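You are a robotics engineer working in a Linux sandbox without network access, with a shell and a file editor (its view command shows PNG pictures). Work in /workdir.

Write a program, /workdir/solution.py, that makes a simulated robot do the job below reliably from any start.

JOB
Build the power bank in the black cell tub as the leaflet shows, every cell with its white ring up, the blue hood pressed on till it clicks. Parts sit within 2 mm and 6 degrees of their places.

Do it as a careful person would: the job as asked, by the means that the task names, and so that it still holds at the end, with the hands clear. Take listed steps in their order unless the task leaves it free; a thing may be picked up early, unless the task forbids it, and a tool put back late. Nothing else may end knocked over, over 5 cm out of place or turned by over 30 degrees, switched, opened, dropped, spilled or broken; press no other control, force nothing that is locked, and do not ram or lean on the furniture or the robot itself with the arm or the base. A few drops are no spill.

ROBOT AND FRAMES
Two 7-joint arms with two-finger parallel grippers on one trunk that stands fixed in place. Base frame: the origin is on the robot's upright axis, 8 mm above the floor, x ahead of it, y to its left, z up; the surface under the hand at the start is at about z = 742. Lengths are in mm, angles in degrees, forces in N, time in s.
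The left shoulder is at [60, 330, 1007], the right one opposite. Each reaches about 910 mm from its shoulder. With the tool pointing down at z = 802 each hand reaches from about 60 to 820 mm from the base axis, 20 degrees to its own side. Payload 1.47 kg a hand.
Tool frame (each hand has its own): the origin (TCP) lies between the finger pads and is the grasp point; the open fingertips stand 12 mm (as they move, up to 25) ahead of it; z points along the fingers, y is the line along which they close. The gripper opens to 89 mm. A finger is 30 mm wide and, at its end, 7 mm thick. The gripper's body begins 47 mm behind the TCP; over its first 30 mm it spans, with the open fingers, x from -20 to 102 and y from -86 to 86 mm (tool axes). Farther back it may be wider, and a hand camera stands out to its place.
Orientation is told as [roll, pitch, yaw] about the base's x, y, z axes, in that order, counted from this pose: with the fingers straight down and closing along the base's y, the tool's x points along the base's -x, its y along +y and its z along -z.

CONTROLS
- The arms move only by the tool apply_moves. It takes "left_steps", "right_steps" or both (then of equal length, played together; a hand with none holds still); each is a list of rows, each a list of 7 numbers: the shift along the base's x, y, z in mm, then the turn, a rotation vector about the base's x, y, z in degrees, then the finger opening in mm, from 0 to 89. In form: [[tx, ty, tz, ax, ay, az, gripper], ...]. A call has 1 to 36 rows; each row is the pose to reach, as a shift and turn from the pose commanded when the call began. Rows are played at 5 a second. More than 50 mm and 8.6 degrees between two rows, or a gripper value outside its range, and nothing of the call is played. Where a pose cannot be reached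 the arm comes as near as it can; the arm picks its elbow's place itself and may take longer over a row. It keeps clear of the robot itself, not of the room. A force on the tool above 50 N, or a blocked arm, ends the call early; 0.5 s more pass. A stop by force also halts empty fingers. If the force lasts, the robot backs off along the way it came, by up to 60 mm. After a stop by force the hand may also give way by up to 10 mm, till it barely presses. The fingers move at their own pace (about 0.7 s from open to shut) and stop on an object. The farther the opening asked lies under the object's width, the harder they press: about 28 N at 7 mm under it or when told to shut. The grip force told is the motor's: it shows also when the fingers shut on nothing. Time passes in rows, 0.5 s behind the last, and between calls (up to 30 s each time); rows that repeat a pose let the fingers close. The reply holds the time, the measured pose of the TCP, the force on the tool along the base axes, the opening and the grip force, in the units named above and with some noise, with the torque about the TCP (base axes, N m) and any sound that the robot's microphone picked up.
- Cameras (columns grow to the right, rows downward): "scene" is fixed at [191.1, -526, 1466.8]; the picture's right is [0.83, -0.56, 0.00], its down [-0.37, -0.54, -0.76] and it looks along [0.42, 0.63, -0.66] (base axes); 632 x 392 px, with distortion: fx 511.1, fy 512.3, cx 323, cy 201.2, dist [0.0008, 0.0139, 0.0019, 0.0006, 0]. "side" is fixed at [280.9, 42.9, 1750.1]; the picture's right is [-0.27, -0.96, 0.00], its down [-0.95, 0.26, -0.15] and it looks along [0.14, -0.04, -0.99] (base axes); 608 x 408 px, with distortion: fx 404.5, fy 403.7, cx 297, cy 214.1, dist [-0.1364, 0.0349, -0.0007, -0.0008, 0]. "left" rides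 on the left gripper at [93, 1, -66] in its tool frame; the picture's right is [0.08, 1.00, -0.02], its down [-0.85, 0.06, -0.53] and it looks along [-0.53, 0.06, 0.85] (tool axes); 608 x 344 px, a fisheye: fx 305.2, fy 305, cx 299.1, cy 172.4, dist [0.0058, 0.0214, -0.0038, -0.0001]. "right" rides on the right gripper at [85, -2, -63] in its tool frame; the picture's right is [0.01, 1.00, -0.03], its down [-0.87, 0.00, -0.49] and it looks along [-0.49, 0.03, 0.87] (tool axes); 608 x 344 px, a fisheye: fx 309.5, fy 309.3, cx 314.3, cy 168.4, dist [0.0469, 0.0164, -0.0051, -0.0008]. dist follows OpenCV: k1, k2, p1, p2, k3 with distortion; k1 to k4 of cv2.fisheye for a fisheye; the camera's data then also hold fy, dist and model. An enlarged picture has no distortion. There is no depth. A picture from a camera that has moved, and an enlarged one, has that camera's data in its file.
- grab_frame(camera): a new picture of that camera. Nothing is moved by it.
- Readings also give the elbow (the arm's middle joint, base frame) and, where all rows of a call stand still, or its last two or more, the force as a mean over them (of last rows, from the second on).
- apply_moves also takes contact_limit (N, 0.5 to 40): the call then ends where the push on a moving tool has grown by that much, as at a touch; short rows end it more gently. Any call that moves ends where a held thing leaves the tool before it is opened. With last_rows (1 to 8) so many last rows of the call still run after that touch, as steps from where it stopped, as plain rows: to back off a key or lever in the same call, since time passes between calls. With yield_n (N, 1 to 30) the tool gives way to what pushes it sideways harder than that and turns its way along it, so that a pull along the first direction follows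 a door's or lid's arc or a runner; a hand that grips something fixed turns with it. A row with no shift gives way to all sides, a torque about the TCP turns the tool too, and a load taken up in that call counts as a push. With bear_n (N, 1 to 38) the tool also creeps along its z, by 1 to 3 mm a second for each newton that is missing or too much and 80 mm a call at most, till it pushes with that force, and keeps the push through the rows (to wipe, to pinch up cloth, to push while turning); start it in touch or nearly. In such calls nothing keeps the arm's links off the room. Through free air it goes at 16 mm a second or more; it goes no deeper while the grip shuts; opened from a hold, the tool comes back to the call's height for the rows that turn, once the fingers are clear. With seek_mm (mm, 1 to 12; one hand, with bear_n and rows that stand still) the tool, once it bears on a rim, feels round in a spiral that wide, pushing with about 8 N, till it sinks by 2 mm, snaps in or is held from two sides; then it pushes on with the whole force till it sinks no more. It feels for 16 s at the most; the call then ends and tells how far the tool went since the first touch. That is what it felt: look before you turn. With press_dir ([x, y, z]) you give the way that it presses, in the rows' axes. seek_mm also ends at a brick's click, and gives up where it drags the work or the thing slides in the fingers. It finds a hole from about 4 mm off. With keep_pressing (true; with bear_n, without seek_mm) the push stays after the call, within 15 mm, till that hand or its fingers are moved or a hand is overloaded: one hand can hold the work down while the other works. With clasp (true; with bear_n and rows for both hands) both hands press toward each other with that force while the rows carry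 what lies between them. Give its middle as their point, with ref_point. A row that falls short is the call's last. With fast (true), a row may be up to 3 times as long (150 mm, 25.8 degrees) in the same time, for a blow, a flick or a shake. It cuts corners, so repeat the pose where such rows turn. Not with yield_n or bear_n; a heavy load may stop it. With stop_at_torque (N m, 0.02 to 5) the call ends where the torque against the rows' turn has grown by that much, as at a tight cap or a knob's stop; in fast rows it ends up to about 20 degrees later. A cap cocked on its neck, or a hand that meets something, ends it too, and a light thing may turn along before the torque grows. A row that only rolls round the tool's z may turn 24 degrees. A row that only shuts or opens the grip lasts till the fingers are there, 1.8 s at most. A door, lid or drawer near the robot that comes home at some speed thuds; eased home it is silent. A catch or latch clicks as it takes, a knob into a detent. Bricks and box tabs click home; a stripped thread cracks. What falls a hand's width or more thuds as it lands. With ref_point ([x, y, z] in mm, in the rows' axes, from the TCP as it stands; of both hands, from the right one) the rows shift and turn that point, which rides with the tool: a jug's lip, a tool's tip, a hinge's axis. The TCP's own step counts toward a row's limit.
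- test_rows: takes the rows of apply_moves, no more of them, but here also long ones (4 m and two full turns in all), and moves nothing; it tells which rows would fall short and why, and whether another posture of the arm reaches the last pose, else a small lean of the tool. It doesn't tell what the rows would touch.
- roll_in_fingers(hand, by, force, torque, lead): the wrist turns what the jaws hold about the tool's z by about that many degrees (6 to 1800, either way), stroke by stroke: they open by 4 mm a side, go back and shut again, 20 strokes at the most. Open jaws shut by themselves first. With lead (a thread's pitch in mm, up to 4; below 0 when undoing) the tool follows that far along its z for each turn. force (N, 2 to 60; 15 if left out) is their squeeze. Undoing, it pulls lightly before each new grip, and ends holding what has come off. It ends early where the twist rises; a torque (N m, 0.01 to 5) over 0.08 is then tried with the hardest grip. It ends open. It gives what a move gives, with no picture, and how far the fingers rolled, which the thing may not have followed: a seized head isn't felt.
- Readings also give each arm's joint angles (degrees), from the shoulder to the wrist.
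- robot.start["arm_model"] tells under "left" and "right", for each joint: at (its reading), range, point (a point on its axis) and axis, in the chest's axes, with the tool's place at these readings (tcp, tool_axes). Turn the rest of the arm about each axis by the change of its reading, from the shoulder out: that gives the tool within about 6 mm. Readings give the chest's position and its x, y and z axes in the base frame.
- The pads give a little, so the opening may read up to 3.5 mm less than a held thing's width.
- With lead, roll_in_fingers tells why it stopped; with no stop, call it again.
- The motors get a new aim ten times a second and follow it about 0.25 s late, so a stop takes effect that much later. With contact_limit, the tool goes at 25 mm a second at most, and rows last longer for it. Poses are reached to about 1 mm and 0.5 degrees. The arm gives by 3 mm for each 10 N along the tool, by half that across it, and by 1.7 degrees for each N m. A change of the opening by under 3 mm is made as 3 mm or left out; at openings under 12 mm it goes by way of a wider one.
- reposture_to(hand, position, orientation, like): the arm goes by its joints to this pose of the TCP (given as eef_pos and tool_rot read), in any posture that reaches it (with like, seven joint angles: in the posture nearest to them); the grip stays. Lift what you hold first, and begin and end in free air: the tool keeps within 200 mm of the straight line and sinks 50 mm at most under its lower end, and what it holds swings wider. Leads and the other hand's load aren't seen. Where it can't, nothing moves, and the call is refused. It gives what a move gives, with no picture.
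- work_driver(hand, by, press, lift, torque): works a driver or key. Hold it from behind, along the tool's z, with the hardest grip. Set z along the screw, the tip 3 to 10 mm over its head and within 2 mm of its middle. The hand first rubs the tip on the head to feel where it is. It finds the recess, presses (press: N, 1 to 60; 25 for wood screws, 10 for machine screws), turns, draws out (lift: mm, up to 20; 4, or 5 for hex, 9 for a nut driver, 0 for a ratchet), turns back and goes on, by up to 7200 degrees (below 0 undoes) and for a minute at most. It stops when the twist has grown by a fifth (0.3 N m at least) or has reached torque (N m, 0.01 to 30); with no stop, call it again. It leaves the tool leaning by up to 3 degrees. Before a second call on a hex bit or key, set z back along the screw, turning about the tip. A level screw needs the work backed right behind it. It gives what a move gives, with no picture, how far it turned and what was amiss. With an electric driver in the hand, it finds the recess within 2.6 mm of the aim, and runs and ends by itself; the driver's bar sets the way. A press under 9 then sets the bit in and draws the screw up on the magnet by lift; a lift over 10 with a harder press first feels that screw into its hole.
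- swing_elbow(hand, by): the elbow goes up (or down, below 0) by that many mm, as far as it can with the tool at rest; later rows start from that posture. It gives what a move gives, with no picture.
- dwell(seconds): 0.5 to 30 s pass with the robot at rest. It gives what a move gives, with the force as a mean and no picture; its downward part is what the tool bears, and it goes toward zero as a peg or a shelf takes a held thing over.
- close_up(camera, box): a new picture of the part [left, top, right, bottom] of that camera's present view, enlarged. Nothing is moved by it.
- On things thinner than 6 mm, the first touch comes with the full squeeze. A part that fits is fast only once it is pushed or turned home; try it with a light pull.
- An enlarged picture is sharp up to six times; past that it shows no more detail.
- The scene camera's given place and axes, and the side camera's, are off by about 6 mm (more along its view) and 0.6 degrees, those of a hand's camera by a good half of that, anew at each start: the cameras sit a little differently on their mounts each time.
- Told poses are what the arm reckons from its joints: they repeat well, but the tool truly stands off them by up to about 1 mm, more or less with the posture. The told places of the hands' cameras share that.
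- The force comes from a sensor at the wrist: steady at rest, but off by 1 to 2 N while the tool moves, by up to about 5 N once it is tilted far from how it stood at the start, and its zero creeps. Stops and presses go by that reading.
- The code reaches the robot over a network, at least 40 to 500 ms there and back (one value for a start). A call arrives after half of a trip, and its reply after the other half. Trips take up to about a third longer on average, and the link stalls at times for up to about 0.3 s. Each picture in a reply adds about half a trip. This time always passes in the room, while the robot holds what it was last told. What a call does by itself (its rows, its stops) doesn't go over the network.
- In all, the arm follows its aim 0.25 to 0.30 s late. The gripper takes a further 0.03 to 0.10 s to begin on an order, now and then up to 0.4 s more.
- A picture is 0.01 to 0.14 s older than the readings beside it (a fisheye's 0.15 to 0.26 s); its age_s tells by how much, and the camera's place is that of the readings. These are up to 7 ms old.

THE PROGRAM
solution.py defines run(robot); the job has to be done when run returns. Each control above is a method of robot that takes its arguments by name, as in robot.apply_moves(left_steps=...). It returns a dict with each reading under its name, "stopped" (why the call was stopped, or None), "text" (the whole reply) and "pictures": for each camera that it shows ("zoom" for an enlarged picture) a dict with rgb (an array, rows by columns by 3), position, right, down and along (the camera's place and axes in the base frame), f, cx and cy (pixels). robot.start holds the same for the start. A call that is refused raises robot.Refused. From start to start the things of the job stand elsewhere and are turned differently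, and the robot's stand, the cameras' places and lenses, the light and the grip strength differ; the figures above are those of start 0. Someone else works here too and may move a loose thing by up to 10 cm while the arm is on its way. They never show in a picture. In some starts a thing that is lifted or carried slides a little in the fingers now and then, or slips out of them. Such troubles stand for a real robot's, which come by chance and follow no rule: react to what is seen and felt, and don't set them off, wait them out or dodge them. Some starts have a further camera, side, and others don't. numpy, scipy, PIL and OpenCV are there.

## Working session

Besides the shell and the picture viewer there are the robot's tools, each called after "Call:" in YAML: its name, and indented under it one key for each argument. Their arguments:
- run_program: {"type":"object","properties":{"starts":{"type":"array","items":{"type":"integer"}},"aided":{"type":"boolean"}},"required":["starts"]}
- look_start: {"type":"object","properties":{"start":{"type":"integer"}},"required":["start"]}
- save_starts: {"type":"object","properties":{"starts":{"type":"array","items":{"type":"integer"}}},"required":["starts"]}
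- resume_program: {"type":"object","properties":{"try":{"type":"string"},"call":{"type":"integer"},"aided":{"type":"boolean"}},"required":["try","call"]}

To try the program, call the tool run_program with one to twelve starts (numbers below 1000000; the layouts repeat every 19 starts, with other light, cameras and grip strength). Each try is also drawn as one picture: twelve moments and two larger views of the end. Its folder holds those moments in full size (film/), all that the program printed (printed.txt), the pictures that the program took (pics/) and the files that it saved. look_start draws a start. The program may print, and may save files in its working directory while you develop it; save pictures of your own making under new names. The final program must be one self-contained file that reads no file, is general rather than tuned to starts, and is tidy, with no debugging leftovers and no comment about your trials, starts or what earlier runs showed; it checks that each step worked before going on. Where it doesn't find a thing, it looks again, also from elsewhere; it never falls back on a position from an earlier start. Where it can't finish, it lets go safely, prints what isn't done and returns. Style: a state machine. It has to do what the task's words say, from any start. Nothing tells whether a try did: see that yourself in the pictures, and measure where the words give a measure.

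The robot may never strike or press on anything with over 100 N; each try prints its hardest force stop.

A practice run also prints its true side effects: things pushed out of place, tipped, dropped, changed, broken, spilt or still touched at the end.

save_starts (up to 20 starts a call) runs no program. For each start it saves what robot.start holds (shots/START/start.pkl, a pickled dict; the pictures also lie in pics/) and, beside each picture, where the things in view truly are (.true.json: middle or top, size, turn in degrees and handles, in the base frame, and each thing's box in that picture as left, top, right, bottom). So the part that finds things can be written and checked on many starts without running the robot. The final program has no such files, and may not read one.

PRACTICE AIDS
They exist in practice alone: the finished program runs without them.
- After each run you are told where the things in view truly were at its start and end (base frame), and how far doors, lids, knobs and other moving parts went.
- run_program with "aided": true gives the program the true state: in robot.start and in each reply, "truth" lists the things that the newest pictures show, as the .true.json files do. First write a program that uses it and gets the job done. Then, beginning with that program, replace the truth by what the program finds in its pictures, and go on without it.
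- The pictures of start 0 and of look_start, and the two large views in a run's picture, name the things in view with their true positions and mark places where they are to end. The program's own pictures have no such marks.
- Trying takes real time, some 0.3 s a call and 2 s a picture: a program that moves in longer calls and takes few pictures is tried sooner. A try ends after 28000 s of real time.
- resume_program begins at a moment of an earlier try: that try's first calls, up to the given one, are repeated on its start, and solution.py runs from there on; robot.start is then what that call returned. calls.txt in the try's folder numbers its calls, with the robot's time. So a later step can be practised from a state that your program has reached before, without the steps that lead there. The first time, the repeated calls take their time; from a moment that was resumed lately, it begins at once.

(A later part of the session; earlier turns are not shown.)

```bash
cd /workdir && cat src/50*.py
```

```text
# ---------------------------------------------------------------- what is where

TOLD_TABLE = 742.0
LEAFLET_LEAN, LEAFLET_WIDTH, LEAFLET_LENGTH = 34.0, 450.0, 350.0
SPIN = {"cell": 12, "button": 12, "frame": 2, "gauge": 2, "tub": 2, "board": 1, "hood": 1}
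HUES = {"cell": ["green"], "button": ["orange"], "frame": ["bright"], "gauge": ["striped", "bright"], "tub": ["dark"],
        "board": ["green", "olive"], "hood": ["blue"]}
UPRIGHT, ON_FRONT, ON_BACK, ON_HEAD = (turn(X * a) for a in (0, 90, -90, 180))
ON_RIGHT, ON_LEFT = turn(Y * 90), turn(Y * -90)
FACES = {"cell": [UPRIGHT, ON_RIGHT, ON_HEAD], "button": [UPRIGHT, ON_RIGHT, turn(Y * 116), ON_HEAD], "tub": [UPRIGHT],
         "board": [UPRIGHT, turn(X * 162), turn(X * -117)], "gauge": [UPRIGHT, ON_FRONT, ON_HEAD],
         "frame": [UPRIGHT, ON_HEAD], "hood": [UPRIGHT, ON_FRONT, ON_BACK, ON_RIGHT, ON_LEFT, ON_HEAD]}
FLAT, LEVEL, ASKEW = (4, 4, 0.05, 0.1, 0.1, 3), (4, 4, 3, 0.1, 0.1, 5), (4, 4, 3, 15, 15, 8)
FAR_REACHES = (4.0, 3.0, 2.0, 1.0, 0.5)
STAND_HEIGHT = {"cell": 3, "frame": 6, "board": 12, "gauge": 12, "button": 12}
FAIR_FIT, GOOD_FIT = 0.45, 0.6
# The scores from which a thing counts as recognised: at first sight, and in a thorough search.
SURE_FIT = {"cell": (0.6, 0.6), "tub": (0.5, 0.45), "frame": (0.63, 0.52), "board": (0.6, 0.6), "gauge": (0.87, 0.87),
            "button": (0.85, 0.85), "hood": (0.7, 0.7)}


def leaning_faces(kind):
    """The ways in which a part may lean against something, with one edge down."""
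    axes = [Y] if SPIN[kind] > 2 else [X, Y] if SPIN[kind] == 2 else [X, Y, -X, -Y]
    return [turn(axis * angle) for axis in axes for angle in range(18, 180, 18)]


def rack_grid(tops):
    """Fits the rack's three by two sockets to the cells: its middle and step as x + iy, and which cells are in it."""
    points = tops[:, 0] + 1j * tops[:, 1]
    grid = np.array([x + 1j * y for x in (-1, 0, 1) for y in (-0.5, 0.5)])
    trials = [np.abs(points[:, None] - a - (grid - socket) * (b - a))
              for a, b in itertools.permutations(points, 2) if abs(abs(b - a) - RACK_PITCH) < 10 for socket in grid[:4]]
    if not trials:
        return 0j, 0j, np.zeros(len(tops), bool)
    gaps = min(trials, key=lambda gaps: np.minimum(gaps.min(1), 4).sum())
    socketed = gaps.min(1) < 4
    terms = np.c_[np.ones(len(tops)), grid[gaps.argmin(1)]]
    return (*np.linalg.lstsq(terms[socketed], points[socketed], rcond=None)[0], socketed)


def evidence(fit):
    """Ranks fits: the edges found count for one and those missed against it; in doubt a thing is square and upright."""
    if fit.score <= 0.4:
        return fit.score - 0.4
    upright, square = fit.pose[2, 2] > 0.9, np.abs(fit.pose[2, :3]).max() > 0.9997
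    return (fit.score - 0.4) * fit.seen * (1 + 0.1 * upright + 0.1 * square)


def best_fit(fits):
    return max([NO_FIT, *fits], key=evidence)


def locate(view, shape, place, radius, spread=LEVEL):
    """The shape's pose in one view, given that it lies within that radius of the place."""
    guesses = [pose(place[:3, 3], turn(Z * yaw) @ place[:3, :3]) for yaw in (0, -4, 4)]
    guesses = [place, *search(view, shape, guesses, radius, 2)]
    return best_fit(fit_pose([view], shape, guess, spread) for guess in guesses)


def or_askew(views, shape, fit):
    """That fit, or a clearly better one in which the shape leans."""
    if fit.pose is None or fit.score > 0.9:
        return fit
    leaning = fit_pose(views, shape, fit.pose, ASKEW, FAR_REACHES)
    return leaning if leaning.score * min(1, leaning.seen / fit.seen) > fit.score + 0.1 else fit


def from_two_sides(views, shape, places):
    """One pose from those that fit the single views, which leave its distance open."""
    points = [apply(place, shape.middle) for place in places]
    across = [1.0005 * np.eye(3) - np.outer(*[unit(point - view.eye)] * 2) for view, point in zip(views, points)]
    meeting = np.linalg.solve(sum(across), sum(a @ point for a, point in zip(across, points)))
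    if max(length(a @ (meeting - point)) for a, point in zip(across, points)) > 2.5:
        return NO_FIT
    return or_askew(views, shape, fit_pose(views, shape, shifted(places[0], meeting - points[0]), LEVEL))


def holes_found(views, shape, place):
    """The share of the outlines of the hood's holes that is found; a middling one if no view faces that end."""
    found = []
    for view in views:
        if unit(view.eye - apply(place, Z * shape.height)) @ place[:3, 2] > 0.48:
            edges, per_mm = visible_edges(view, shape, place), max(view.pixels_per_mm(place[:3, 3]), 4)
            gaps, clear = match_edges(view, edges, 0.6 * per_mm)
            found += list(((clear > 0.2) & (np.abs(gaps) < 0.5 * per_mm))[edges.hues == "hole"])
    return np.mean(found) if len(found) > 40 else 0.25


def by_its_ends(views, thing, fit):
    """Cells and the hood have one outline either way round: that fit, or a reversed one whose marks match better."""
    if thing.kind not in ("cell", "hood") or fit.pose is None:
        return fit
    shape = thing.shape
    others = [fit_pose(views, shape, fit.pose @ pose(shape.middle, turn(180 * axis)) @ pose(-shape.middle), LEVEL)
              for axis in ([X] if thing.kind == "cell" else [X, Y, Z])]
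    if thing.kind == "cell":
        return others[0] if others[0].score > fit.score + 0.03 else fit
    fits = [fit] + [other for other in others if other.score > FAIR_FIT]
    return max(fits, key=lambda other: holes_found(views, shape, other.pose) + 0.08 * (other is fit))


def levelled(shape, place, within=2.0):
    """The pose, set square on a face if it is that near to it."""
    axis = max([*place[:3, :3].T, *-place[:3, :3].T], key=lambda axis: axis[2])
    if angle_between(axis, Z) > within:
        return place
    axes = turn(swing(axis, Z)) @ place[:3, :3]
    return pose(apply(place, shape.middle) - axes @ shape.middle, axes)


class Thing:
    def __init__(self, kind, shape, place=None):
        self.kind, self.shape, self.pose = kind, shape, place
        self.hues, self.spin = HUES[kind], SPIN[kind]
        self.held, self.examined, self.fumbles = False, place is not None, 0
        self.lost_at, self.mistaken_at = [], []

    def forget(self):
        self.lost_at.append(self.middle)
        self.pose, self.held, self.examined = None, False, False

    @property
    def middle(self):
        return apply(self.pose, self.shape.middle)

    @property
    def top(self):
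        return apply(self.pose, Z * self.shape.height)

    @property
    def corners(self):
        return apply(self.pose, self.shape.corners)


class Bench:
    """The arms, and all that they have found out about the table and the things on it."""

    def __init__(self, robot):
        self.arms = [Arm(robot, name) for name in HANDS]
        self.table, self.scale = TOLD_TABLE, 1.0
        self.things, self.stands, self.leaflet, self.outline = [], {}, [], []
        self.working, self.ready = None, []

    @property
    def high(self):
        return self.table + 200

    @property
    def lost(self):
        return [thing for thing in self.things if thing.pose is None]

    def shape(self, kind):
        return Shape([(kind, (0, 0, 0))], self.scale)

    def others(self, *but):
        return [thing for thing in self.things if thing.pose is not None and not thing.held and thing not in but]

    def blinds(self, *but):
        return [blind for thing in self.others(*but) for blind in thing.shape.blinds(thing.pose)]

    def obstacles(self, *but):
        top = box([-500, -2000, self.table - 100], [2000, 2000, self.table])
        things = [b for thing in self.others(*but) for b in thing.shape.boxes(thing.pose)]
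        return np.array([top, *self.leaflet, *itertools.chain(*self.stands.values()), *things])

    def another_cell(self, thing, place):
        """Tells whether a cell that seems to be in that place is one that is known already."""
        middle = apply(place, thing.shape.middle)
        return thing.kind == "cell" and any((prism.normals @ apply(inverse(where), middle) < prism.offsets + 5).all()
                                            for prism, where in self.blinds(thing) if prism.hue == "green")

    def park(self, arm):
        arm.travel(arm.facing([230, 590 * arm.side, self.table + 250], 60), self.high, settle=0)

    def use(self, arm):
        """Clears the work area for that arm."""
        if self.working is not arm:
            self.park(next(other for other in self.arms if other is not arm))
            self.working = arm
        return arm

    def vantages(self, arms):
        """Takes the arms to one high viewpoint after another."""
        for x, y in ((400, 80), (500, 140), (320, 10), (390, 220)):
            for arm in sorted(arms, key=lambda arm: arm is not self.working):
                axes = turn(Z * arm.side * y / 10) @ turn(Y * 12) @ DOWN
                try:
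                    self.use(arm).travel(pose([x, y * arm.side, self.table + 320], axes), self.high)
                except Blocked:
                    continue
                yield arm

    def find_rack(self):
        """The rough middle of the cells' tops."""
        level = self.table + RACK_FLOOR + CELL_LENGTH * self.scale
        for arm in self.vantages(self.arms):
            for point in clearest_patches([Plan(arm.look(), level - 25)], "green", 130, arm.tool[:3, 3], 3):
                view = arm.close_up(point, 260)
                tops = white_rings(view, view.on_level(view.project(point), level)[0])[:6]
                if rack_grid(tops)[2].sum() >= 4:
                    return tops.mean(0)
        raise Stuck("the cells weren't found")

    def find_rings(self, arm, middle):
        """The rough places of the cells' tops, which lie on the level where two views of them agree."""
        over, sights = arm.facing(middle + 190 * Z, 60), []
        for aside in (-50, 50):
            target = arm.within_reach(shifted(over, aside * unit(np.cross(Z, middle - arm.shoulder))), spare=30)
            self.use(arm).travel(target, self.high)
            view = arm.close_up(middle, 260)
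            sights.append((view, view.project(white_rings(view, middle)[:6])))
        if min(len(pixels) for _, pixels in sights) < 3:
            raise Blocked("the cells' rings can't be made out")

        def mismatch(z):
            one, other = (view.on_level(pixels, z) for view, pixels in sights)
            return np.minimum(np.linalg.norm(one[:, None] - other, axis=2).min(1), 5).sum()

        level = min(middle[2] + np.arange(-40, 41), key=mismatch)
        return max((view.on_level(pixels, level) for view, pixels in sights), key=len)

    def calibrate(self, arm, marks):
        """Finds how the hand's camera truly sits from things seen in many poses, and corrects their places."""
        self.use(arm)
        tops, sightings = np.array([mark.top for mark in marks]), []
        middle = tops.mean(0)
        size = max(2 * length(mark.top - middle) + mark.shape.size + 25 for mark in marks)
        inward = unit((arm.shoulder - middle) * [1, 1, 0])
        for roll, above, aside, lean in ((60, 190, 0, 0), (60, 100, 0, 0), (60, 110, 45, 0), (100, 130, 0, 20),
                                         (100, 130, 0, -20), (150, 100, 0, 0), (240, 100, 0, 0), (240, 110, -45, 0),
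                                         (240, 190, 0, 0)):
            wish = arm.facing(middle, roll) @ pose(axes=turn(Y * lean)) @ pose([0, aside, -above])
            wish[2, 3] += max(0, self.table + 45 - middle[2])
            targets = [shifted(wish, inward * by) for by in (0, 35, 70, 105)]
            target = next((target for target in targets if arm.strain(target) < 2), None)
            if target is None:
                continue
            arm.travel(target, self.table + 150 if sightings else self.high)
            view = arm.close_up(middle, size)
            for index, mark in enumerate(marks):
                fit = locate(view, mark.shape, mark.pose, 16, (9, 9, 9, 0.1, 0.1, 5))
                if fit.score > 0.7:
                    sightings.append((view, index, view.project(apply(fit.pose, Z * mark.shape.height))))

        def mount(x):
            return arm.told_mount @ pose(x[:3], turn(x[3:6]))

        def misses(x):
            camera, gaps = mount(x), [x[:3] / 40, x[3:6] / 2.5]
            for view, index, pixel in sightings:
                view.camera = view.tool @ camera
                gaps.append((view.project(x[6:].reshape(-1, 3)[index]) - pixel) / view.pixels_per_mm(middle))
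            return np.concatenate(gaps)

        solution = least_squares(misses, np.r_[np.zeros(6), tops.ravel()], loss="soft_l1", f_scale=0.3)
        solution = least_squares(misses, solution.x, loss="cauchy", f_scale=0.5)
        agreeing = np.linalg.norm(solution.fun[6:].reshape(-1, 2), axis=1) < 2
        if agreeing.sum() < max(4.6 * len(marks), 0.75 * len(sightings)):
            return False
        arm.mount = mount(solution.x)
        for mark, top in zip(marks, solution.x[6:].reshape(-1, 3)):
            mark.pose = shifted(mark.pose, top - mark.top)
        return True

    def feel_height(self, arm, mark, point):
        """Touches a point on a thing's top to settle the camera's place along the fingers; gives the correction."""
        along = heading(mark.pose[:3, 0])
        touch = min((pose(point + Z * tip_reach(0), turn(Z * (along + yaw)) @ DOWN) for yaw in range(0, 360, 90)),
                    key=lambda p: arm.strain(p) + length(turn_vector(p @ inverse(arm.tool))) / 200)
        if np.isinf(arm.strain(touch)):
            return 0.0
        arm.opening, felt = 0.0, 0.0
        arm.travel(shifted(touch, 25 * Z), self.table + 140)
        fit = fit_pose([arm.close_up(point, mark.shape.size + 15)], mark.shape, mark.pose, LEVEL)
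        if fit.score > 0.5 and not arm.line(shifted(touch, 5 * Z), stride=5, settle=2, contact_limit=5):
            if arm.line(shifted(touch, -4 * Z), stride=0.6, contact_limit=3):
                arm.pause()
                felt = float(np.clip(arm.tool[2, 3] - touch[2, 3], -2.5, 2.5))
        arm.line(shifted(touch, 50 * Z))
        arm.opening = OPEN
        arm.mount = shifted(arm.mount, -felt * Z)
        return felt

    def measure_rack(self, tops):
        """The cells' pitch gives the size of the kit, and their tops the height of the table."""
        middle, step, socketed = rack_grid(tops)
        self.scale = abs(step) / RACK_PITCH
        self.table = tops[socketed, 2].mean() - CELL_LENGTH * self.scale - RACK_FLOOR
        rack = pose([middle.real, middle.imag, self.table], turn(Z * np.angle(step, deg=True)))
        pitch, half, rim = abs(step), 12.6 * self.scale, RACK_FLOOR + 14 * self.scale
        self.stands["rack"] = [box([-pitch - 29, -pitch / 2 - 25, 0], [pitch + 28, pitch / 2 + 24, 5], rack)] + [
            box([x - half, y - half, 0], [x + half, y + half, rim], rack)
            for x in (-pitch, 0, pitch) for y in (-pitch / 2, pitch / 2)]
        shape = self.shape("cell")
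        self.things = [Thing("cell", shape, pose(top - Z * CELL_LENGTH * self.scale)) for top in tops]

    def note_rest(self, board, gauge, button):
        """Notes the plate, ribs and posts that these parts lie on as obstacles."""
        middle, along = (gauge.middle + button.middle) / 2, np.cross(gauge.middle - button.middle, Z)
        rest = pose([*middle[:2], self.table], turn(Z * heading(along * (along @ (middle - board.middle)))))
        spans = [([-145, -56, 0], [27, 56, 5])] + [([-68, 17 * side, 0], [-36, 25 * side, 12]) for side in (-1, 1)]
        for part, half in ((gauge, 10.5), (button, 5.5)):
            y = apply(inverse(rest), part.middle)[1]
            spans.append(([-5, y - half, 0], [5, y + half, 12]))
        self.stands["rest"] = [box(low, high, rest) for low, high in spans]

    def find_leaflet(self):
        """Notes the leaflet as an obstacle."""
        for arm in self.vantages(self.arms):
            foot = Plan(arm.look(), self.table).leaflet_foot()
            if foot is not None:
                axes = turn(Z * (heading(foot[1] - foot[0]) - 90)) @ turn(Y * LEAFLET_LEAN)
                half = LEAFLET_WIDTH - min(length(foot[1] - foot[0]), LEAFLET_WIDTH) / 2
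                place = pose([*np.mean(foot, 0), self.table], axes)
                self.leaflet = [box([0, -half, -100], [250, half, LEAFLET_LENGTH], place)]
                self.outline += list(foot)
                return

    def sightings(self, thing, view, point, radius, level, leaning=False):
        """How the thing fits the picture round the point, resting near that level on any of its faces or leaning."""
        guesses = []
        for face in leaning_faces(thing.kind) if leaning else FACES[thing.kind]:
            circle = 360 if abs(face[2, 2]) < 0.99 else 360 // thing.spin if thing.spin <= 2 else 1
            height = apply(thing.shape.resting(0, 0, level, face), thing.shape.middle)[2]
            x, y, _ = view.on_level(view.project(point), height)[0]
            group = [thing.shape.resting(x, y, level, turn(Z * yaw) @ face)
                     for yaw in range(0, circle, 10 if leaning else 5)]
            guesses += search(view, thing.shape, group, radius, 2 if leaning else 3)
        freedom = ((4, 4, 12, 15, 15, 8), FAR_REACHES) if leaning else ((4, 4, 5, 0.1, 0.1, 6),)
        fits = [fit_pose([view], thing.shape, guess, *freedom) for guess in guesses]
        return [fit for fit in fits if fit.pose is not None and not self.another_cell(thing, fit.pose)]

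    def likely_places(self, thing, views, near, thorough):
        """Where the views show the clearest patches of the thing's hues; those near the given point count more."""
        known = [other.corners for other in self.others(thing) if not thorough or other.kind == thing.kind]
        plans = [Plan(view, self.table + min(thing.shape.height / 2 + 8, 30), known, self.leaflet) for view in views]
        places = [clearest_patches(plans, hue, min(thing.shape.size * 0.8, 75), near, 5) for hue in thing.hues]
        return [point for rank in itertools.zip_longest(*places) for point in rank if point is not None]

    def spot(self, thing, arm, views, near, thorough):
        """Looks closer at the likeliest places; gives the thing's pose, or None."""
        def credible(fit):
            if fit.score < SURE_FIT[thing.kind][thorough] and evidence(fit) < 120:
                return False
            if fit.hidden > 0.45 or fit.seen < min(90, 2 * thing.shape.size) * (1 - fit.hidden):
                return False
            if sum(length((apply(fit.pose, thing.shape.middle) - place)[:2]) < 30 for place in thing.mistaken_at) > 1:
                return False
            return fit.score > 0.7 or not solid or box_gaps(thing.shape.boxes(fit.pose), solid).min() > -4

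        solid = [b for other in self.others(thing) if other.shape.size > 75 for b in other.shape.boxes(other.pose)]
        radius, fits = 9 + thing.shape.size / 4, []
        for rank, point in enumerate(self.likely_places(thing, views, near, thorough)):
            view = arm.close_up(point, thing.shape.size + 2 * radius).behind(self.blinds(thing))
            ways = [(STAND_HEIGHT.get(thing.kind, 0), False)] + [(30, False), (65, False), (74, False)] * thorough
            for level, leaning in ways + [(5, True)] * (thorough and rank < 2 and thing.kind != "tub"):
                fit = best_fit(self.sightings(thing, view, point, radius, self.table + level * self.scale, leaning))
                fit = or_askew([view], thing.shape, fit) if fit.score > 0.3 else fit
                fits += [fit] if credible(fit) else []
                if best_fit(fits).score > 0.72:
                    return best_fit(fits).pose
        return best_fit(fits).pose

    def find(self, arms, near=None):
        """Looks for the lost things from above, from one viewpoint after another, till all are found."""
        for count, arm in enumerate(self.vantages(arms) if self.lost else ()):
            views = [arm.look()] + [arm.close_up([x, y, self.table], 270) for x in (350, 590) for y in (-240, 0, 240)]
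            for thing in self.lost:
                near = [near, *thing.lost_at][-1]
                thing.pose = self.spot(thing, arm, views, near, count + len(thing.lost_at) >= 2)
                near = near if thing.pose is None else (near + thing.middle) / 2
            if not self.lost:
                break

    def gone(self, thing, *apart_from):
        """Tells whether the working hand's camera shows the thing's place without it."""
        view = self.working.close_up(thing.middle, thing.shape.size + 30).behind(self.blinds(thing, *apart_from))
        fit = locate(view, thing.shape, thing.pose, 4)
        return fit.score < 0.4 and fit.hidden < 0.6

    def review(self, arms):
        """Finds the lost things, then checks that the others are where they were and finds those that aren't."""
        known = [thing for thing in self.others() if thing.kind != "tub"]
        self.find(arms)
        moved = [thing for thing in known if self.gone(thing)]
        for thing in moved:
            thing.forget()
        if moved:
            self.find(arms)

    def overlook(self, thing, arms):
        """A view of the thing from right above."""
        ways = [(arm, pose([*thing.middle[:2], self.high], turn(Z * yaw) @ DOWN) @ pose([-70, 0, 0]))
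                for arm in arms for yaw in range(0, 360, 30)]
        arm, tool = min(ways, key=lambda way: way[0].strain(way[1]) + (way[0] is not self.working)
                        + length(turn_vector(way[1] @ inverse(way[0].tool))) / 400)
        self.use(arm).travel(tool, self.high)
        return arm.close_up(thing.middle, thing.shape.size + 45).behind(self.blinds(thing))

    def examine(self, thing):
        """Looks at a thing from above and from toward one end to see on which face it lies; tells if it is there."""
        def drawback(arm, tool):
            stands = [tool @ pose([out, 0, 0]) for out in outs]
            cramped = min(box_gaps(arm.boxes(stand, OPEN), self.obstacles()).min() for stand in stands) < 15
            eye = apply(stands[1], arm.mount[:3, 3])
            hidden = any(prism.pierce(apply(inverse(place), eye), apply(inverse(place), [thing.middle]), 8)[0] < 1
                         for prism, place in self.blinds(thing))
            end_on, aside = abs(tool[:3, 0] @ thing.pose[:3, 2]), length(tool[:3, 3] - over)
            return sum(map(arm.strain, stands)) + 0.3 * (arm is not self.working) + 9 * cramped + 2 * hidden \
                + (aside / 100) ** 2 - 4 * end_on

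        outs = (-45, 45) if abs(thing.pose[2, 2]) > 0.7 else (-35, 70)
        over = [*thing.middle[:2], max(self.table + 135, thing.middle[2] + 100)]
        ways = [(arm, pose(over, turn(Z * yaw) @ DOWN) @ pose([0, aside, 0]))
                for arm in self.ready for yaw in range(0, 360, 30) for aside in (0, -50, 50, -110, 110)]
        arm, tool = min(ways, key=lambda way: drawback(*way))
        views, fits = [], []
        self.use(arm).opening = OPEN
        for out in outs:
            arm.travel(tool @ pose([out, 0, 0]), over[2] if views else self.high)
            views.append(arm.close_up(thing.middle, thing.shape.size + 45).behind(self.blinds(thing)))
        level = max(thing.corners[:, 2].min(), self.table)
        for leaning in (False, True):
            for view, other in (views, views[::-1]):
                seen = self.sightings(thing, view, thing.middle, 20, level, leaning)
                seen = sorted(seen, key=evidence)[-5:] + [locate(view, thing.shape, thing.pose, 20, ASKEW)]
                for first in (fit for fit in seen if fit.score > 0.25):
                    second = locate(other, thing.shape, first.pose, 24, ASKEW if leaning else LEVEL)
                    if second.score > 0.2:
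                        fits.append(from_two_sides([view, other], thing.shape, [first.pose, second.pose]))
            if best_fit(fits).score > 0.75 and np.abs(best_fit(fits).pose[2, :3]).max() > 0.94:
                break
        fit = by_its_ends(views, thing, best_fit(fits))
        needed = max(FAIR_FIT, SURE_FIT[thing.kind][1] - 0.22)
        thing.examined = fit.score > needed and not self.another_cell(thing, fit.pose)
        if thing.examined:
            thing.pose = levelled(thing.shape, fit.pose)
        else:
            thing.mistaken_at.append(thing.middle)
        return thing.examined

    def survey(self):
        """Calibrates the hands' cameras and finds everything."""
        near, ready = self.find_rack(), []
        arms = sorted(self.arms, key=lambda arm: length(arm.shoulder - near))
        rings = [Thing("cell", self.shape("ring"), pose(top)) for top in self.find_rings(arms[0], near)]
        for arm in arms:
            if self.calibrate(arm, rings):
                tops = np.array([ring.top for ring in rings])
                self.measure_rack(tops)
                for ring in rings:
                    ring.shape = self.shape("ring")
                racked = itertools.compress(rings, rack_grid(tops)[2])
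                ring = min(racked, key=lambda ring: abs(length(ring.top - arm.shoulder) - 500))
                self.measure_rack(tops + Z * self.feel_height(arm, ring, ring.top))
                ready.append(arm)
        if not ready:
            raise Blocked("no hand camera could be calibrated")
        self.find_leaflet()
        parts = [Thing(kind, self.shape(kind)) for kind in ("hood", "tub", "frame", "board", "button", "gauge")]
        self.things += [Thing("cell", self.shape("cell")) for _ in POCKETS[len(rings):]] + parts
        self.find(self.arms, near)
        if self.lost:
            raise Stuck("not found: " + ", ".join(thing.kind for thing in self.lost))
        frame, board, button, gauge = parts[2:]
        for arm in self.arms:
            if arm not in ready and self.calibrate(arm, parts[2:]):
                self.feel_height(arm, frame, apply(frame.pose, Z * FRAME_PLATE * self.scale))
                ready.append(arm)
        self.ready = ready
        self.note_rest(board, gauge, button)
        self.outline += [thing.middle[:2] for thing in self.things]
```

```bash
cd /workdir && cat src/60*.py && cat t_plan.py
```

```text
# ---------------------------------------------------------------- choosing hands and grips

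# The leaflet's steps. seat: the part's place in the tub. entry: how far above that it starts to go in.
# release: how far above it the fingers let go. slack: how far above it the part may stop and still be in.
# guides: the parts of the bank that it has to fit.
Step = namedtuple("Step", "kind seat entry release slack guides")
STEPS = [Step("cell", (x, y, 3.0), 27.0, 14.5, 20.0, ("tub",)) for x, y in POCKETS] + [
    Step("frame", (0, 0, 63.0), 5.0, 0, 2.2, ("tub", "cell")),
    Step("board", (0, 0, 70.0), 2.2, 0, 1.2, ("frame",)),
    Step("gauge", (*GAUGE_SEAT, 71.6), 2.7, 0, 1.4, ("board",)),
    Step("button", (*BUTTON_SEAT, 71.6), 2.7, 0.7, 1.7, ("board",)),
    Step("hood", (0, 0, 8.8), 61.2, 0, 7.0, ("frame", "board", "gauge", "button"))]

# Tries at getting a part in: its shift along the tool's x and y, and the push.
PROBES = [(0, 0, 4), (0, 0, 5), (0, 0, 10)] + [(x, y, 6) for x, y in (
    (0.8, 0), (-0.8, 0), (0, 0.8), (0, -0.8), (1.6, 0), (-1.6, 0), (1, 1), (-1, -1), (1, -1), (-1, 1))]

# Ways to hold a part, the best first. width: between the fingers. yaw: the closing line's angle to the part's y.
# point: what lies between the fingertips. aside: how far that is off their middle. past: how far they pass it.
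# leans: the fingers' angles to the part's z.
Hold = namedtuple("Hold", "width yaw point leans aside past", defaults=((0,), 0, 0))
HOLDS = {
    "cell": [Hold(18.4, 0, (0, 0, 52)), Hold(18.4, 0, (0, 0, 46), (45, 60), 0, -4),
             Hold(18.4, 0, (0, 0, 34), (90,), 0, 6), Hold(18.4, 0, (0, 0, 60), (30, 60, 90), 0, 3),
             Hold(18.4, 0, (0, 0, 19), (120, 135), 0, -4), Hold(18.4, 0, (0, 0, 6), (90, 120), 0, 3),
             Hold(18.4, 0, (0, 0, 13), (180,))],
    "frame": [Hold(64.9, 90, (0, 0, 1.5)), Hold(44.5, 0, (0, 0, 1.5)), Hold(44.5, 0, (22, 0, 2.5)),
              Hold(64.9, 90, (0, 15, 3)), Hold(44.5, 0, (23, 0, 8.2), (113,), -15),
              Hold(44.5, 0, (15, 0, 6), (180,)), Hold(64.9, 90, (0, 10, 6), (180,))],
    "board": [Hold(5.8, 0, (-7.5, 10, 5.5)), Hold(56.0, 90, (0, 12, 0.8), (100,), -6, 3),
              Hold(56.0, 90, (0, -12, 0.8), (-100,), -6, 3), Hold(56.0, 90, (0, 8, 0.8), (162,), 0, 7)],
    "gauge": [Hold(22.0, 90, (0, -3.5, 3.0)), Hold(22.0, 90, (0, 0, 3.7), (90, -90), -11.5, 4.0),
              Hold(22.0, 90, (0, 0, 3.7), (180,), -11, 2)],
    "button": [Hold(11.0, 0, (0, 0, 2.8), aside=8.5), Hold(11.0, 0, (0, 0, 2.8), aside=-8.5),
               Hold(11.0, 0, (0, 0, 4), (90,), -11.5, 4.0), Hold(11.0, 0, (0, 0, 6), (180,), -11)],
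    "hood": [Hold(48.6, 0, (0, 0, 54)), Hold(69.0, 90, (0, 0, 54), (0, 30, 45, 60, -30, -45, -60), 0, 3),
             Hold(69.0, 90, (0, 0, 40), (90, -90)), Hold(48.6, 0, (0, 0, 54), (45, -45, 90, -90), 0, -6),
             Hold(69.0, 90, (0, 0, 20), (135, -135, 180))],
}
# Let go on the table at these leans, the parts settle on the face below.
SELF_RIGHTING = {"gauge": 26.0, "button": 28.0, "frame": 70.0, "board": 65.0}
Grip = namedtuple("Grip", "arm tool width upright rank rough", defaults=(False,))
Move = namedtuple("Move", "grip start end final")


def grips(kind, scale, arms):
    for arm, (rank, hold), flip in itertools.product(arms, enumerate(HOLDS[kind]), (0, 180)):
        for lean in hold.leans:
            axes = turn(Z * hold.yaw) @ turn(Y * lean) @ turn(Z * flip) @ DOWN
            tcp = np.array(hold.point) * scale + axes @ [-hold.aside, 0, hold.past - tip_reach(hold.width * scale)]
            yield Grip(arm, pose(tcp, axes), hold.width * scale, lean == 0, rank)


@functools.cache
def spins(kind):
    return [pose(axes=turn(Z * 360 * k / SPIN[kind])) for k in range(SPIN[kind])]


def turned_like(kind, place, like):
    """A round part's pose, turned about its own axis to be nearest to the other pose."""
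    if SPIN[kind] <= 2:
        return place
    return place @ pose(axes=turn(Z * heading(place[:3, :3].T @ like[:3, 0])))


def nearest_face(thing):
    """The face on which the thing would come to rest, and its axes then."""
    ups = [(face, thing.pose[:3, :3] @ (face @ spin[:3, :3])[2])
           for face in FACES[thing.kind] for spin in spins(thing.kind)]
    face, up = max(ups, key=lambda pair: pair[1][2])
    return face, turn(swing(up, Z)) @ thing.pose[:3, :3]


def wide_opening(width):
    return min(width + 11, OPEN)


def narrow_opening(width):
    return max(width + (5 if width > 15 else 4), 12.5)


class Bank(Thing):
    """The tub with the parts that are in it so far."""

    def __init__(self, place, scale, level):
        super().__init__("tub", None, place)
        self.scale, self.level, self.parts = scale, level, []
        self.fill([])

    def fill(self, steps):
        self.parts = [("tub", (0, 0, 0))] + [(step.kind, step.seat) for step in steps]
        kinds = [kind for kind, _ in self.parts if kind not in ("gauge", "button")]
        self.hues = list(dict.fromkeys(HUES[kind][0] for kind in kinds[::-1]))
        self.spin, self.shape = 1 if steps else SPIN["tub"], self.shape_of(HUES)

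    def seat(self, step):
        return self.pose @ pose(np.array(step.seat) * self.scale)

    def shape_of(self, kinds):
        return Shape([part for part in self.parts if part[0] in kinds], self.scale)

    def blinds_for(self, kinds):
        """What hides those of its parts: the ones that were put on them."""
        order = [kind for kind, _ in self.parts]
        later = set(order[order.index(kinds[0]):]) - set(kinds)
        return self.shape_of(later).blinds(self.pose) if later else []


class Planner:
    """Finds the easiest way to bring a part to its seat, if need be by setting it down and taking it anew."""
    REGRIP = 4.0

    def __init__(self, bench):
        self.bench, self.random = bench, np.random.default_rng(0)
        self.grips = {kind: list(grips(kind, bench.scale, bench.ready)) for kind in HOLDS}

    @staticmethod
    def effort(grip, place, opening, obstacles):
        tool = place @ grip.tool
        strain = grip.arm.strain(tool) if tool[2, 2] < -0.35 and abs(tool[2, 1]) < 0.6 else np.inf
        if np.isinf(strain):
            return strain
        hand = [box(*span, tool) for span in finger_spans(grip.width)[:2]] + grip.arm.boxes(tool, opening)
        if grip.width < 25:
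            hand[0] = between_fingers(tool, opening, grip.width)
        margins = [-0.7] * 6 + ([1, 1, 1, 1] if grip.rough else [2, 2, 5, 5]) + [8, 15, 6, 8, 15]
        spare = (box_gaps(hand, obstacles) - margins).min()
        return np.inf if spare < 0 else strain + 2 / (1 + spare / 3) + abs(grip.arm.posture(tool)[2] - 180) / 900

    def efforts(self, thing, place, opening, obstacles, bias=lambda tool: 0.0, eased=lambda place, grip: place):
        """For each grip: the least effort over the turns that leave the part looking the same, and the part's pose."""
        results = []
        for grip in self.grips[thing.kind]:
            places = [eased(place @ spin, grip) for spin in spins(thing.kind)]
            efforts = [self.effort(grip, p, opening(grip.width), obstacles) + bias(p @ grip.tool) for p in places]
            results.append((min(efforts) + 0.15 * grip.rank, places[np.argmin(efforts)]))
        return np.array([effort for effort, _ in results]), [place for _, place in results]

    def free_spots(self, thing):
        bench = self.bench
        hull = cv2.convexHull(np.array(bench.outline, np.float32))
        grid = np.array([(x, y) for x in np.arange(240.0, 720, 15) for y in np.arange(-300.0, 300, 15)
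                         if cv2.pointPolygonTest(hull, (x, y), True) > -25])
        posts = [box([x - 1, y - 1, bench.table], [x + 1, y + 1, bench.table + 60]) for x, y in grid]
        room = box_gaps(posts, bench.obstacles(thing)[1:])
        order = np.argsort(np.abs(grid - [480, 0]).sum(1) / 8 - np.minimum(room, 90))
        return spaced(grid[order][room[order] > thing.shape.size / 2.5 + 6], 70, 6)

    def stops(self, thing):
        """Poses on free spots of the table in which the thing could be set down."""
        nearest = nearest_face(thing)[0]
        faces = [UPRIGHT] + [nearest] * (nearest is not UPRIGHT)
        faces += [face for face in FACES[thing.kind][1:2] if nearest is ON_HEAD and face is not ON_HEAD]
        return [thing.shape.resting(x, y, self.bench.table, turn(Z * yaw) @ face) for x, y in self.free_spots(thing)
                for face in faces for yaw in range(0, 360 // (SPIN[thing.kind] if face is UPRIGHT else 1), 30)]

    def plan(self, thing, seat, doubt, jams, held_by=None, by_table=False):
        """The next move, or None.

        With doubt, as after a setback, near equals of the best way get their turn.
        The tool poses in which the part has jammed are shunned.
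        """
        options, obstacles = self.grips[thing.kind], self.bench.obstacles(thing)

        def chance(_):
            return doubt * self.random.random()

        def at_the_seat(tool):
            from_behind = 0.6 * (1 + tool[:3, 0] @ seat[:3, 1]) if thing.kind == "cell" else 0
            return chance(tool) + from_behind + 1.5 * sum(length(turn_vector(tool @ inverse(jam))) < 15 for jam in jams)

        def eased(place, grip):
            lean = swing((place @ grip.tool)[:3, 2], -Z)
            if thing.kind not in SELF_RIGHTING or length(lean) < 70 or place[2, 2] < -0.3:
                return place
            axes = turn(unit(lean) * SELF_RIGHTING[thing.kind]) @ place[:3, :3]
            return thing.shape.resting(*apply(place, thing.shape.middle)[:2], self.bench.table, axes)

        taking, starts = self.efforts(thing, thing.pose, wide_opening, obstacles, chance)
        taking += [0.3 * (grip.arm is not self.bench.working) for grip in options]
        if held_by:
            taking = np.array([0 if grip is held_by else np.inf for grip in options])
        seating, ends = self.efforts(thing, seat, narrow_opening, obstacles, at_the_seat)
        seating += [0 if grip.upright else np.inf for grip in options]
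        direct = taking + seating + (np.inf if by_table else 0)
        stops = self.stops(thing) if direct.min() > 2 * self.REGRIP else []
        if stops:
            setting, places = zip(*(self.efforts(thing, stop, narrow_opening, obstacles, eased=eased)
                                    for stop in stops))
            retaking = np.array([self.efforts(thing, stop, wide_opening, obstacles)[0] for stop in stops])
            onward = seating
            for _ in range(3):
                by_stop = np.array(setting) + (retaking + onward).min(1, keepdims=True) + self.REGRIP
                onward = np.minimum(seating, by_stop.min(0))
            stop, best = np.unravel_index((taking + by_stop).argmin(), by_stop.shape)
            if taking[best] + by_stop[stop, best] < direct.min():
                return Move(options[best], starts[best], places[stop][best], False)
        best = direct.argmin()
        return Move(options[best], starts[best], ends[best], True) if np.isfinite(direct[best]) else None

    def pinches(self, thing):
        """Rough grips from above on any stretch of the thing; skew, tapering, shallow or lopsided ones rank last."""
        points = apply(thing.pose, thing.shape.filling()) - thing.middle
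        is_round = SPIN[thing.kind] > 2
        for yaw, lean in itertools.product(range(0, 360, 15), (0, -7, 7, -20, 20) + (-35, 35, -45, 45) * is_round):
            axes = turn(Z * (yaw + heading(thing.pose[:3, 1]))) @ turn(Y * lean) @ DOWN
            local = points @ axes
            asides = np.linspace(local[:, 0].min() - 10, local[:, 0].max() + 10, 30 if abs(lean) > 30 else 9)
            past_the_axis = (thing.shape.half[0] + np.array([7, 4.5, 3.2])) / np.cos(np.radians(lean))
            for aside, depth in itertools.product(asides, past_the_axis if is_round else (15, 10, 6)):
                tips = local[np.abs(local[:, 0] - aside) < 15, 2].min() + depth
                between, around = (local[(np.abs(local[:, 0] - aside) < 15 + more) & (local[:, 2] < tips + more)]
                                   for more in (0, 4))
                low, high = between[:, 1].min(), between[:, 1].max()
                one, other = (between[np.abs(between[:, 1] - y) < 1.2][:, ::2] for y in (low, high))
                offset = np.maximum(one.min(0) - other.max(0), other.min(0) - one.max(0)).clip(0)
                width = high - low
                skew, taper = length(offset) / max(width, 1), np.ptp(around[:, 1]) - width
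                if 4 < width < 72 and skew < 0.6 and taper < 8:
                    rank = 40 * skew + 6 * taper + 60 / depth + abs(aside) / 3 + abs(lean) / 10
                    tcp = thing.middle + axes @ [aside, (low + high) / 2, tips - tip_reach(width)]
                    for arm in self.bench.ready:
                        yield Grip(arm, inverse(thing.pose) @ pose(tcp, axes), width, False, rank, True)

    def clearing(self, thing, doubt, held_by=None):
        """A move that takes the thing out of an awkward place and lays it on a free spot, or None."""
        obstacles, ways = self.bench.obstacles(thing), [(0, held_by)] if held_by else []
        for grip in [] if held_by else sorted(self.pinches(thing), key=lambda grip: grip.rank):
            effort = self.effort(grip, thing.pose, wide_opening(grip.width), obstacles) if len(ways) < 30 else np.inf
            if np.isfinite(effort):
                ways.append((effort + 0.15 * grip.rank + doubt * self.random.random(), grip))
        axes = nearest_face(thing)[1], thing.pose[:3, :3]
        ends = [(2 * index, thing.shape.resting(x, y, self.bench.table, turn(Z * yaw) @ axes[index]))
                for x, y in self.free_spots(thing)[:3] for index in (0, 1) for yaw in (0, 90, -90)]
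        moves = [(effort + extra + self.effort(grip, end, narrow_opening(grip.width), obstacles),
                  Move(grip, thing.pose, end, False)) for effort, grip in ways for extra, end in ends]
        return min([(1e6, None), *moves], key=lambda move: move[0])[1]
from off import *
class R:
    start=pickle.load(open('shots/0/start.pkl','rb'))
def truth(n):
    o={}
    for f in sorted(glob.glob(f'shots/{n}/pics/*.true.json')):
        j=json.load(open(f)); j=j if isinstance(j,list) else j['things']
        for t in j: o[t['name'],tuple(t['centre'])]=t
    return list(o.values())
def world(n):
    T=truth(n); g=lambda k:[t for t in T if t['name'].endswith(k)]
    b=Bench(R); b.ready=b.arms; b.working=b.arms[0]
    b.measure_rack(np.array([[*t['centre'][:2],t['foot_top_z'][1]] for t in g('round cell')]))
    for k,name in (('frame','contact frame'),('board','power board'),('gauge','charge gauge'),('button','push button'),('hood','blue hood')):
        t=g(name)[0]; sh=b.shape(k); b.things.append(Thing(k,sh,sh.resting(*t['centre'][:2],t['foot_top_z'][0],turn(Z*t['yaw'])@(ON_FRONT if k=='hood' else UPRIGHT))))
    t=g('cell tub')[0]; P=pose([*t['centre'][:2],b.table],turn(Z*t['yaw'])); bank=Bank(min((P@s for s in spins('tub')),key=lambda p:p[0,1]),b.scale,b.table); b.things.append(bank)
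    frame,board,gauge,button=b.things[6:10]
    b.note_rest(board,gauge,button)
    b.outline=[t.middle[:2] for t in b.things]
    for t in g('leaflet')[:1]:
        a=turn(Z*(t['yaw']+90))@turn(Y*34); c=np.array(t['centre']); f=c-a[:,2]*(c[2]-b.table)/a[2,2]
        b.leaflet=[box([0,-240,-100],[250,240,350],pose(f,a))]; b.outline+=[(f+s*200*a[:,1])[:2] for s in (-1,1)]
    return b,bank
def chain(b,bank,th,step):
    pl=Planner(b); o=''
    for k in range(6):
        if abs(th.pose[2,2])<.9: th.pose=turned_like(th.kind,th.pose,pose(axes=ON_RIGHT))
        m=pl.plan(th,shifted(bank.seat(step),Z*step.release),0,[])
        m=m or pl.clearing(th,0)
        if m is None: return o+'X'
        o+='P' if m.grip.rough else str(m.grip.rank)
        if m.final: return o
        f=m.end
        if levelled(th.shape,f,1)[2,:3].__abs__().max()<.9999 and th.kind in SELF_RIGHTING and f[2,2]>(-.6 if th.kind!="board" else -.3): f=pose(f[:3,3],turn(swing(f[:3,2],Z))@f[:3,:3]) if th.kind in('frame','board') else levelled(th.shape,f,44)
        th.pose=th.shape.resting(*apply(m.end,th.shape.middle)[:2],b.table,f[:3,:3]); b.working=m.grip.arm
    return o+'L'
if __name__=='__main__':
    rng=np.random.default_rng(1)
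    for n in map(int,sys.argv[1:]):
        b,bank=world(n); o=[]; t0=time.time()
        for i,step in enumerate(STEPS):
            th=min([t for t in b.things if t.kind==step.kind],key=lambda t:length(t.middle-bank.middle)); home=th.middle
            if i==10: break
            r=[chain(b,bank,th,step)]
            if i in (7,8,9):
                for face in FACES[th.kind]:
                    for _ in range(100):
                        xy=(home+(bank.middle-home)*rng.random()+rng.normal(0,30,3))[:2]
                        th.pose=th.shape.resting(*xy,b.table,turn(Z*rng.random()*360)@face)
                        if box_gaps(th.shape.boxes(th.pose),b.obstacles(th)[1:]).min()>1: break
                    gap=box_gaps(th.shape.boxes(th.pose),b.obstacles(th)[1:]).min(); r.append(chain(b,bank,th,step).replace('X','X%.0f'%gap))
            o.append(step.kind[:2]+':'+','.join(r)); b.things.remove(th); bank.fill(STEPS[:i+1])
        print(n,*o,'%.0fs'%(time.time()-t0),flush=True)
```

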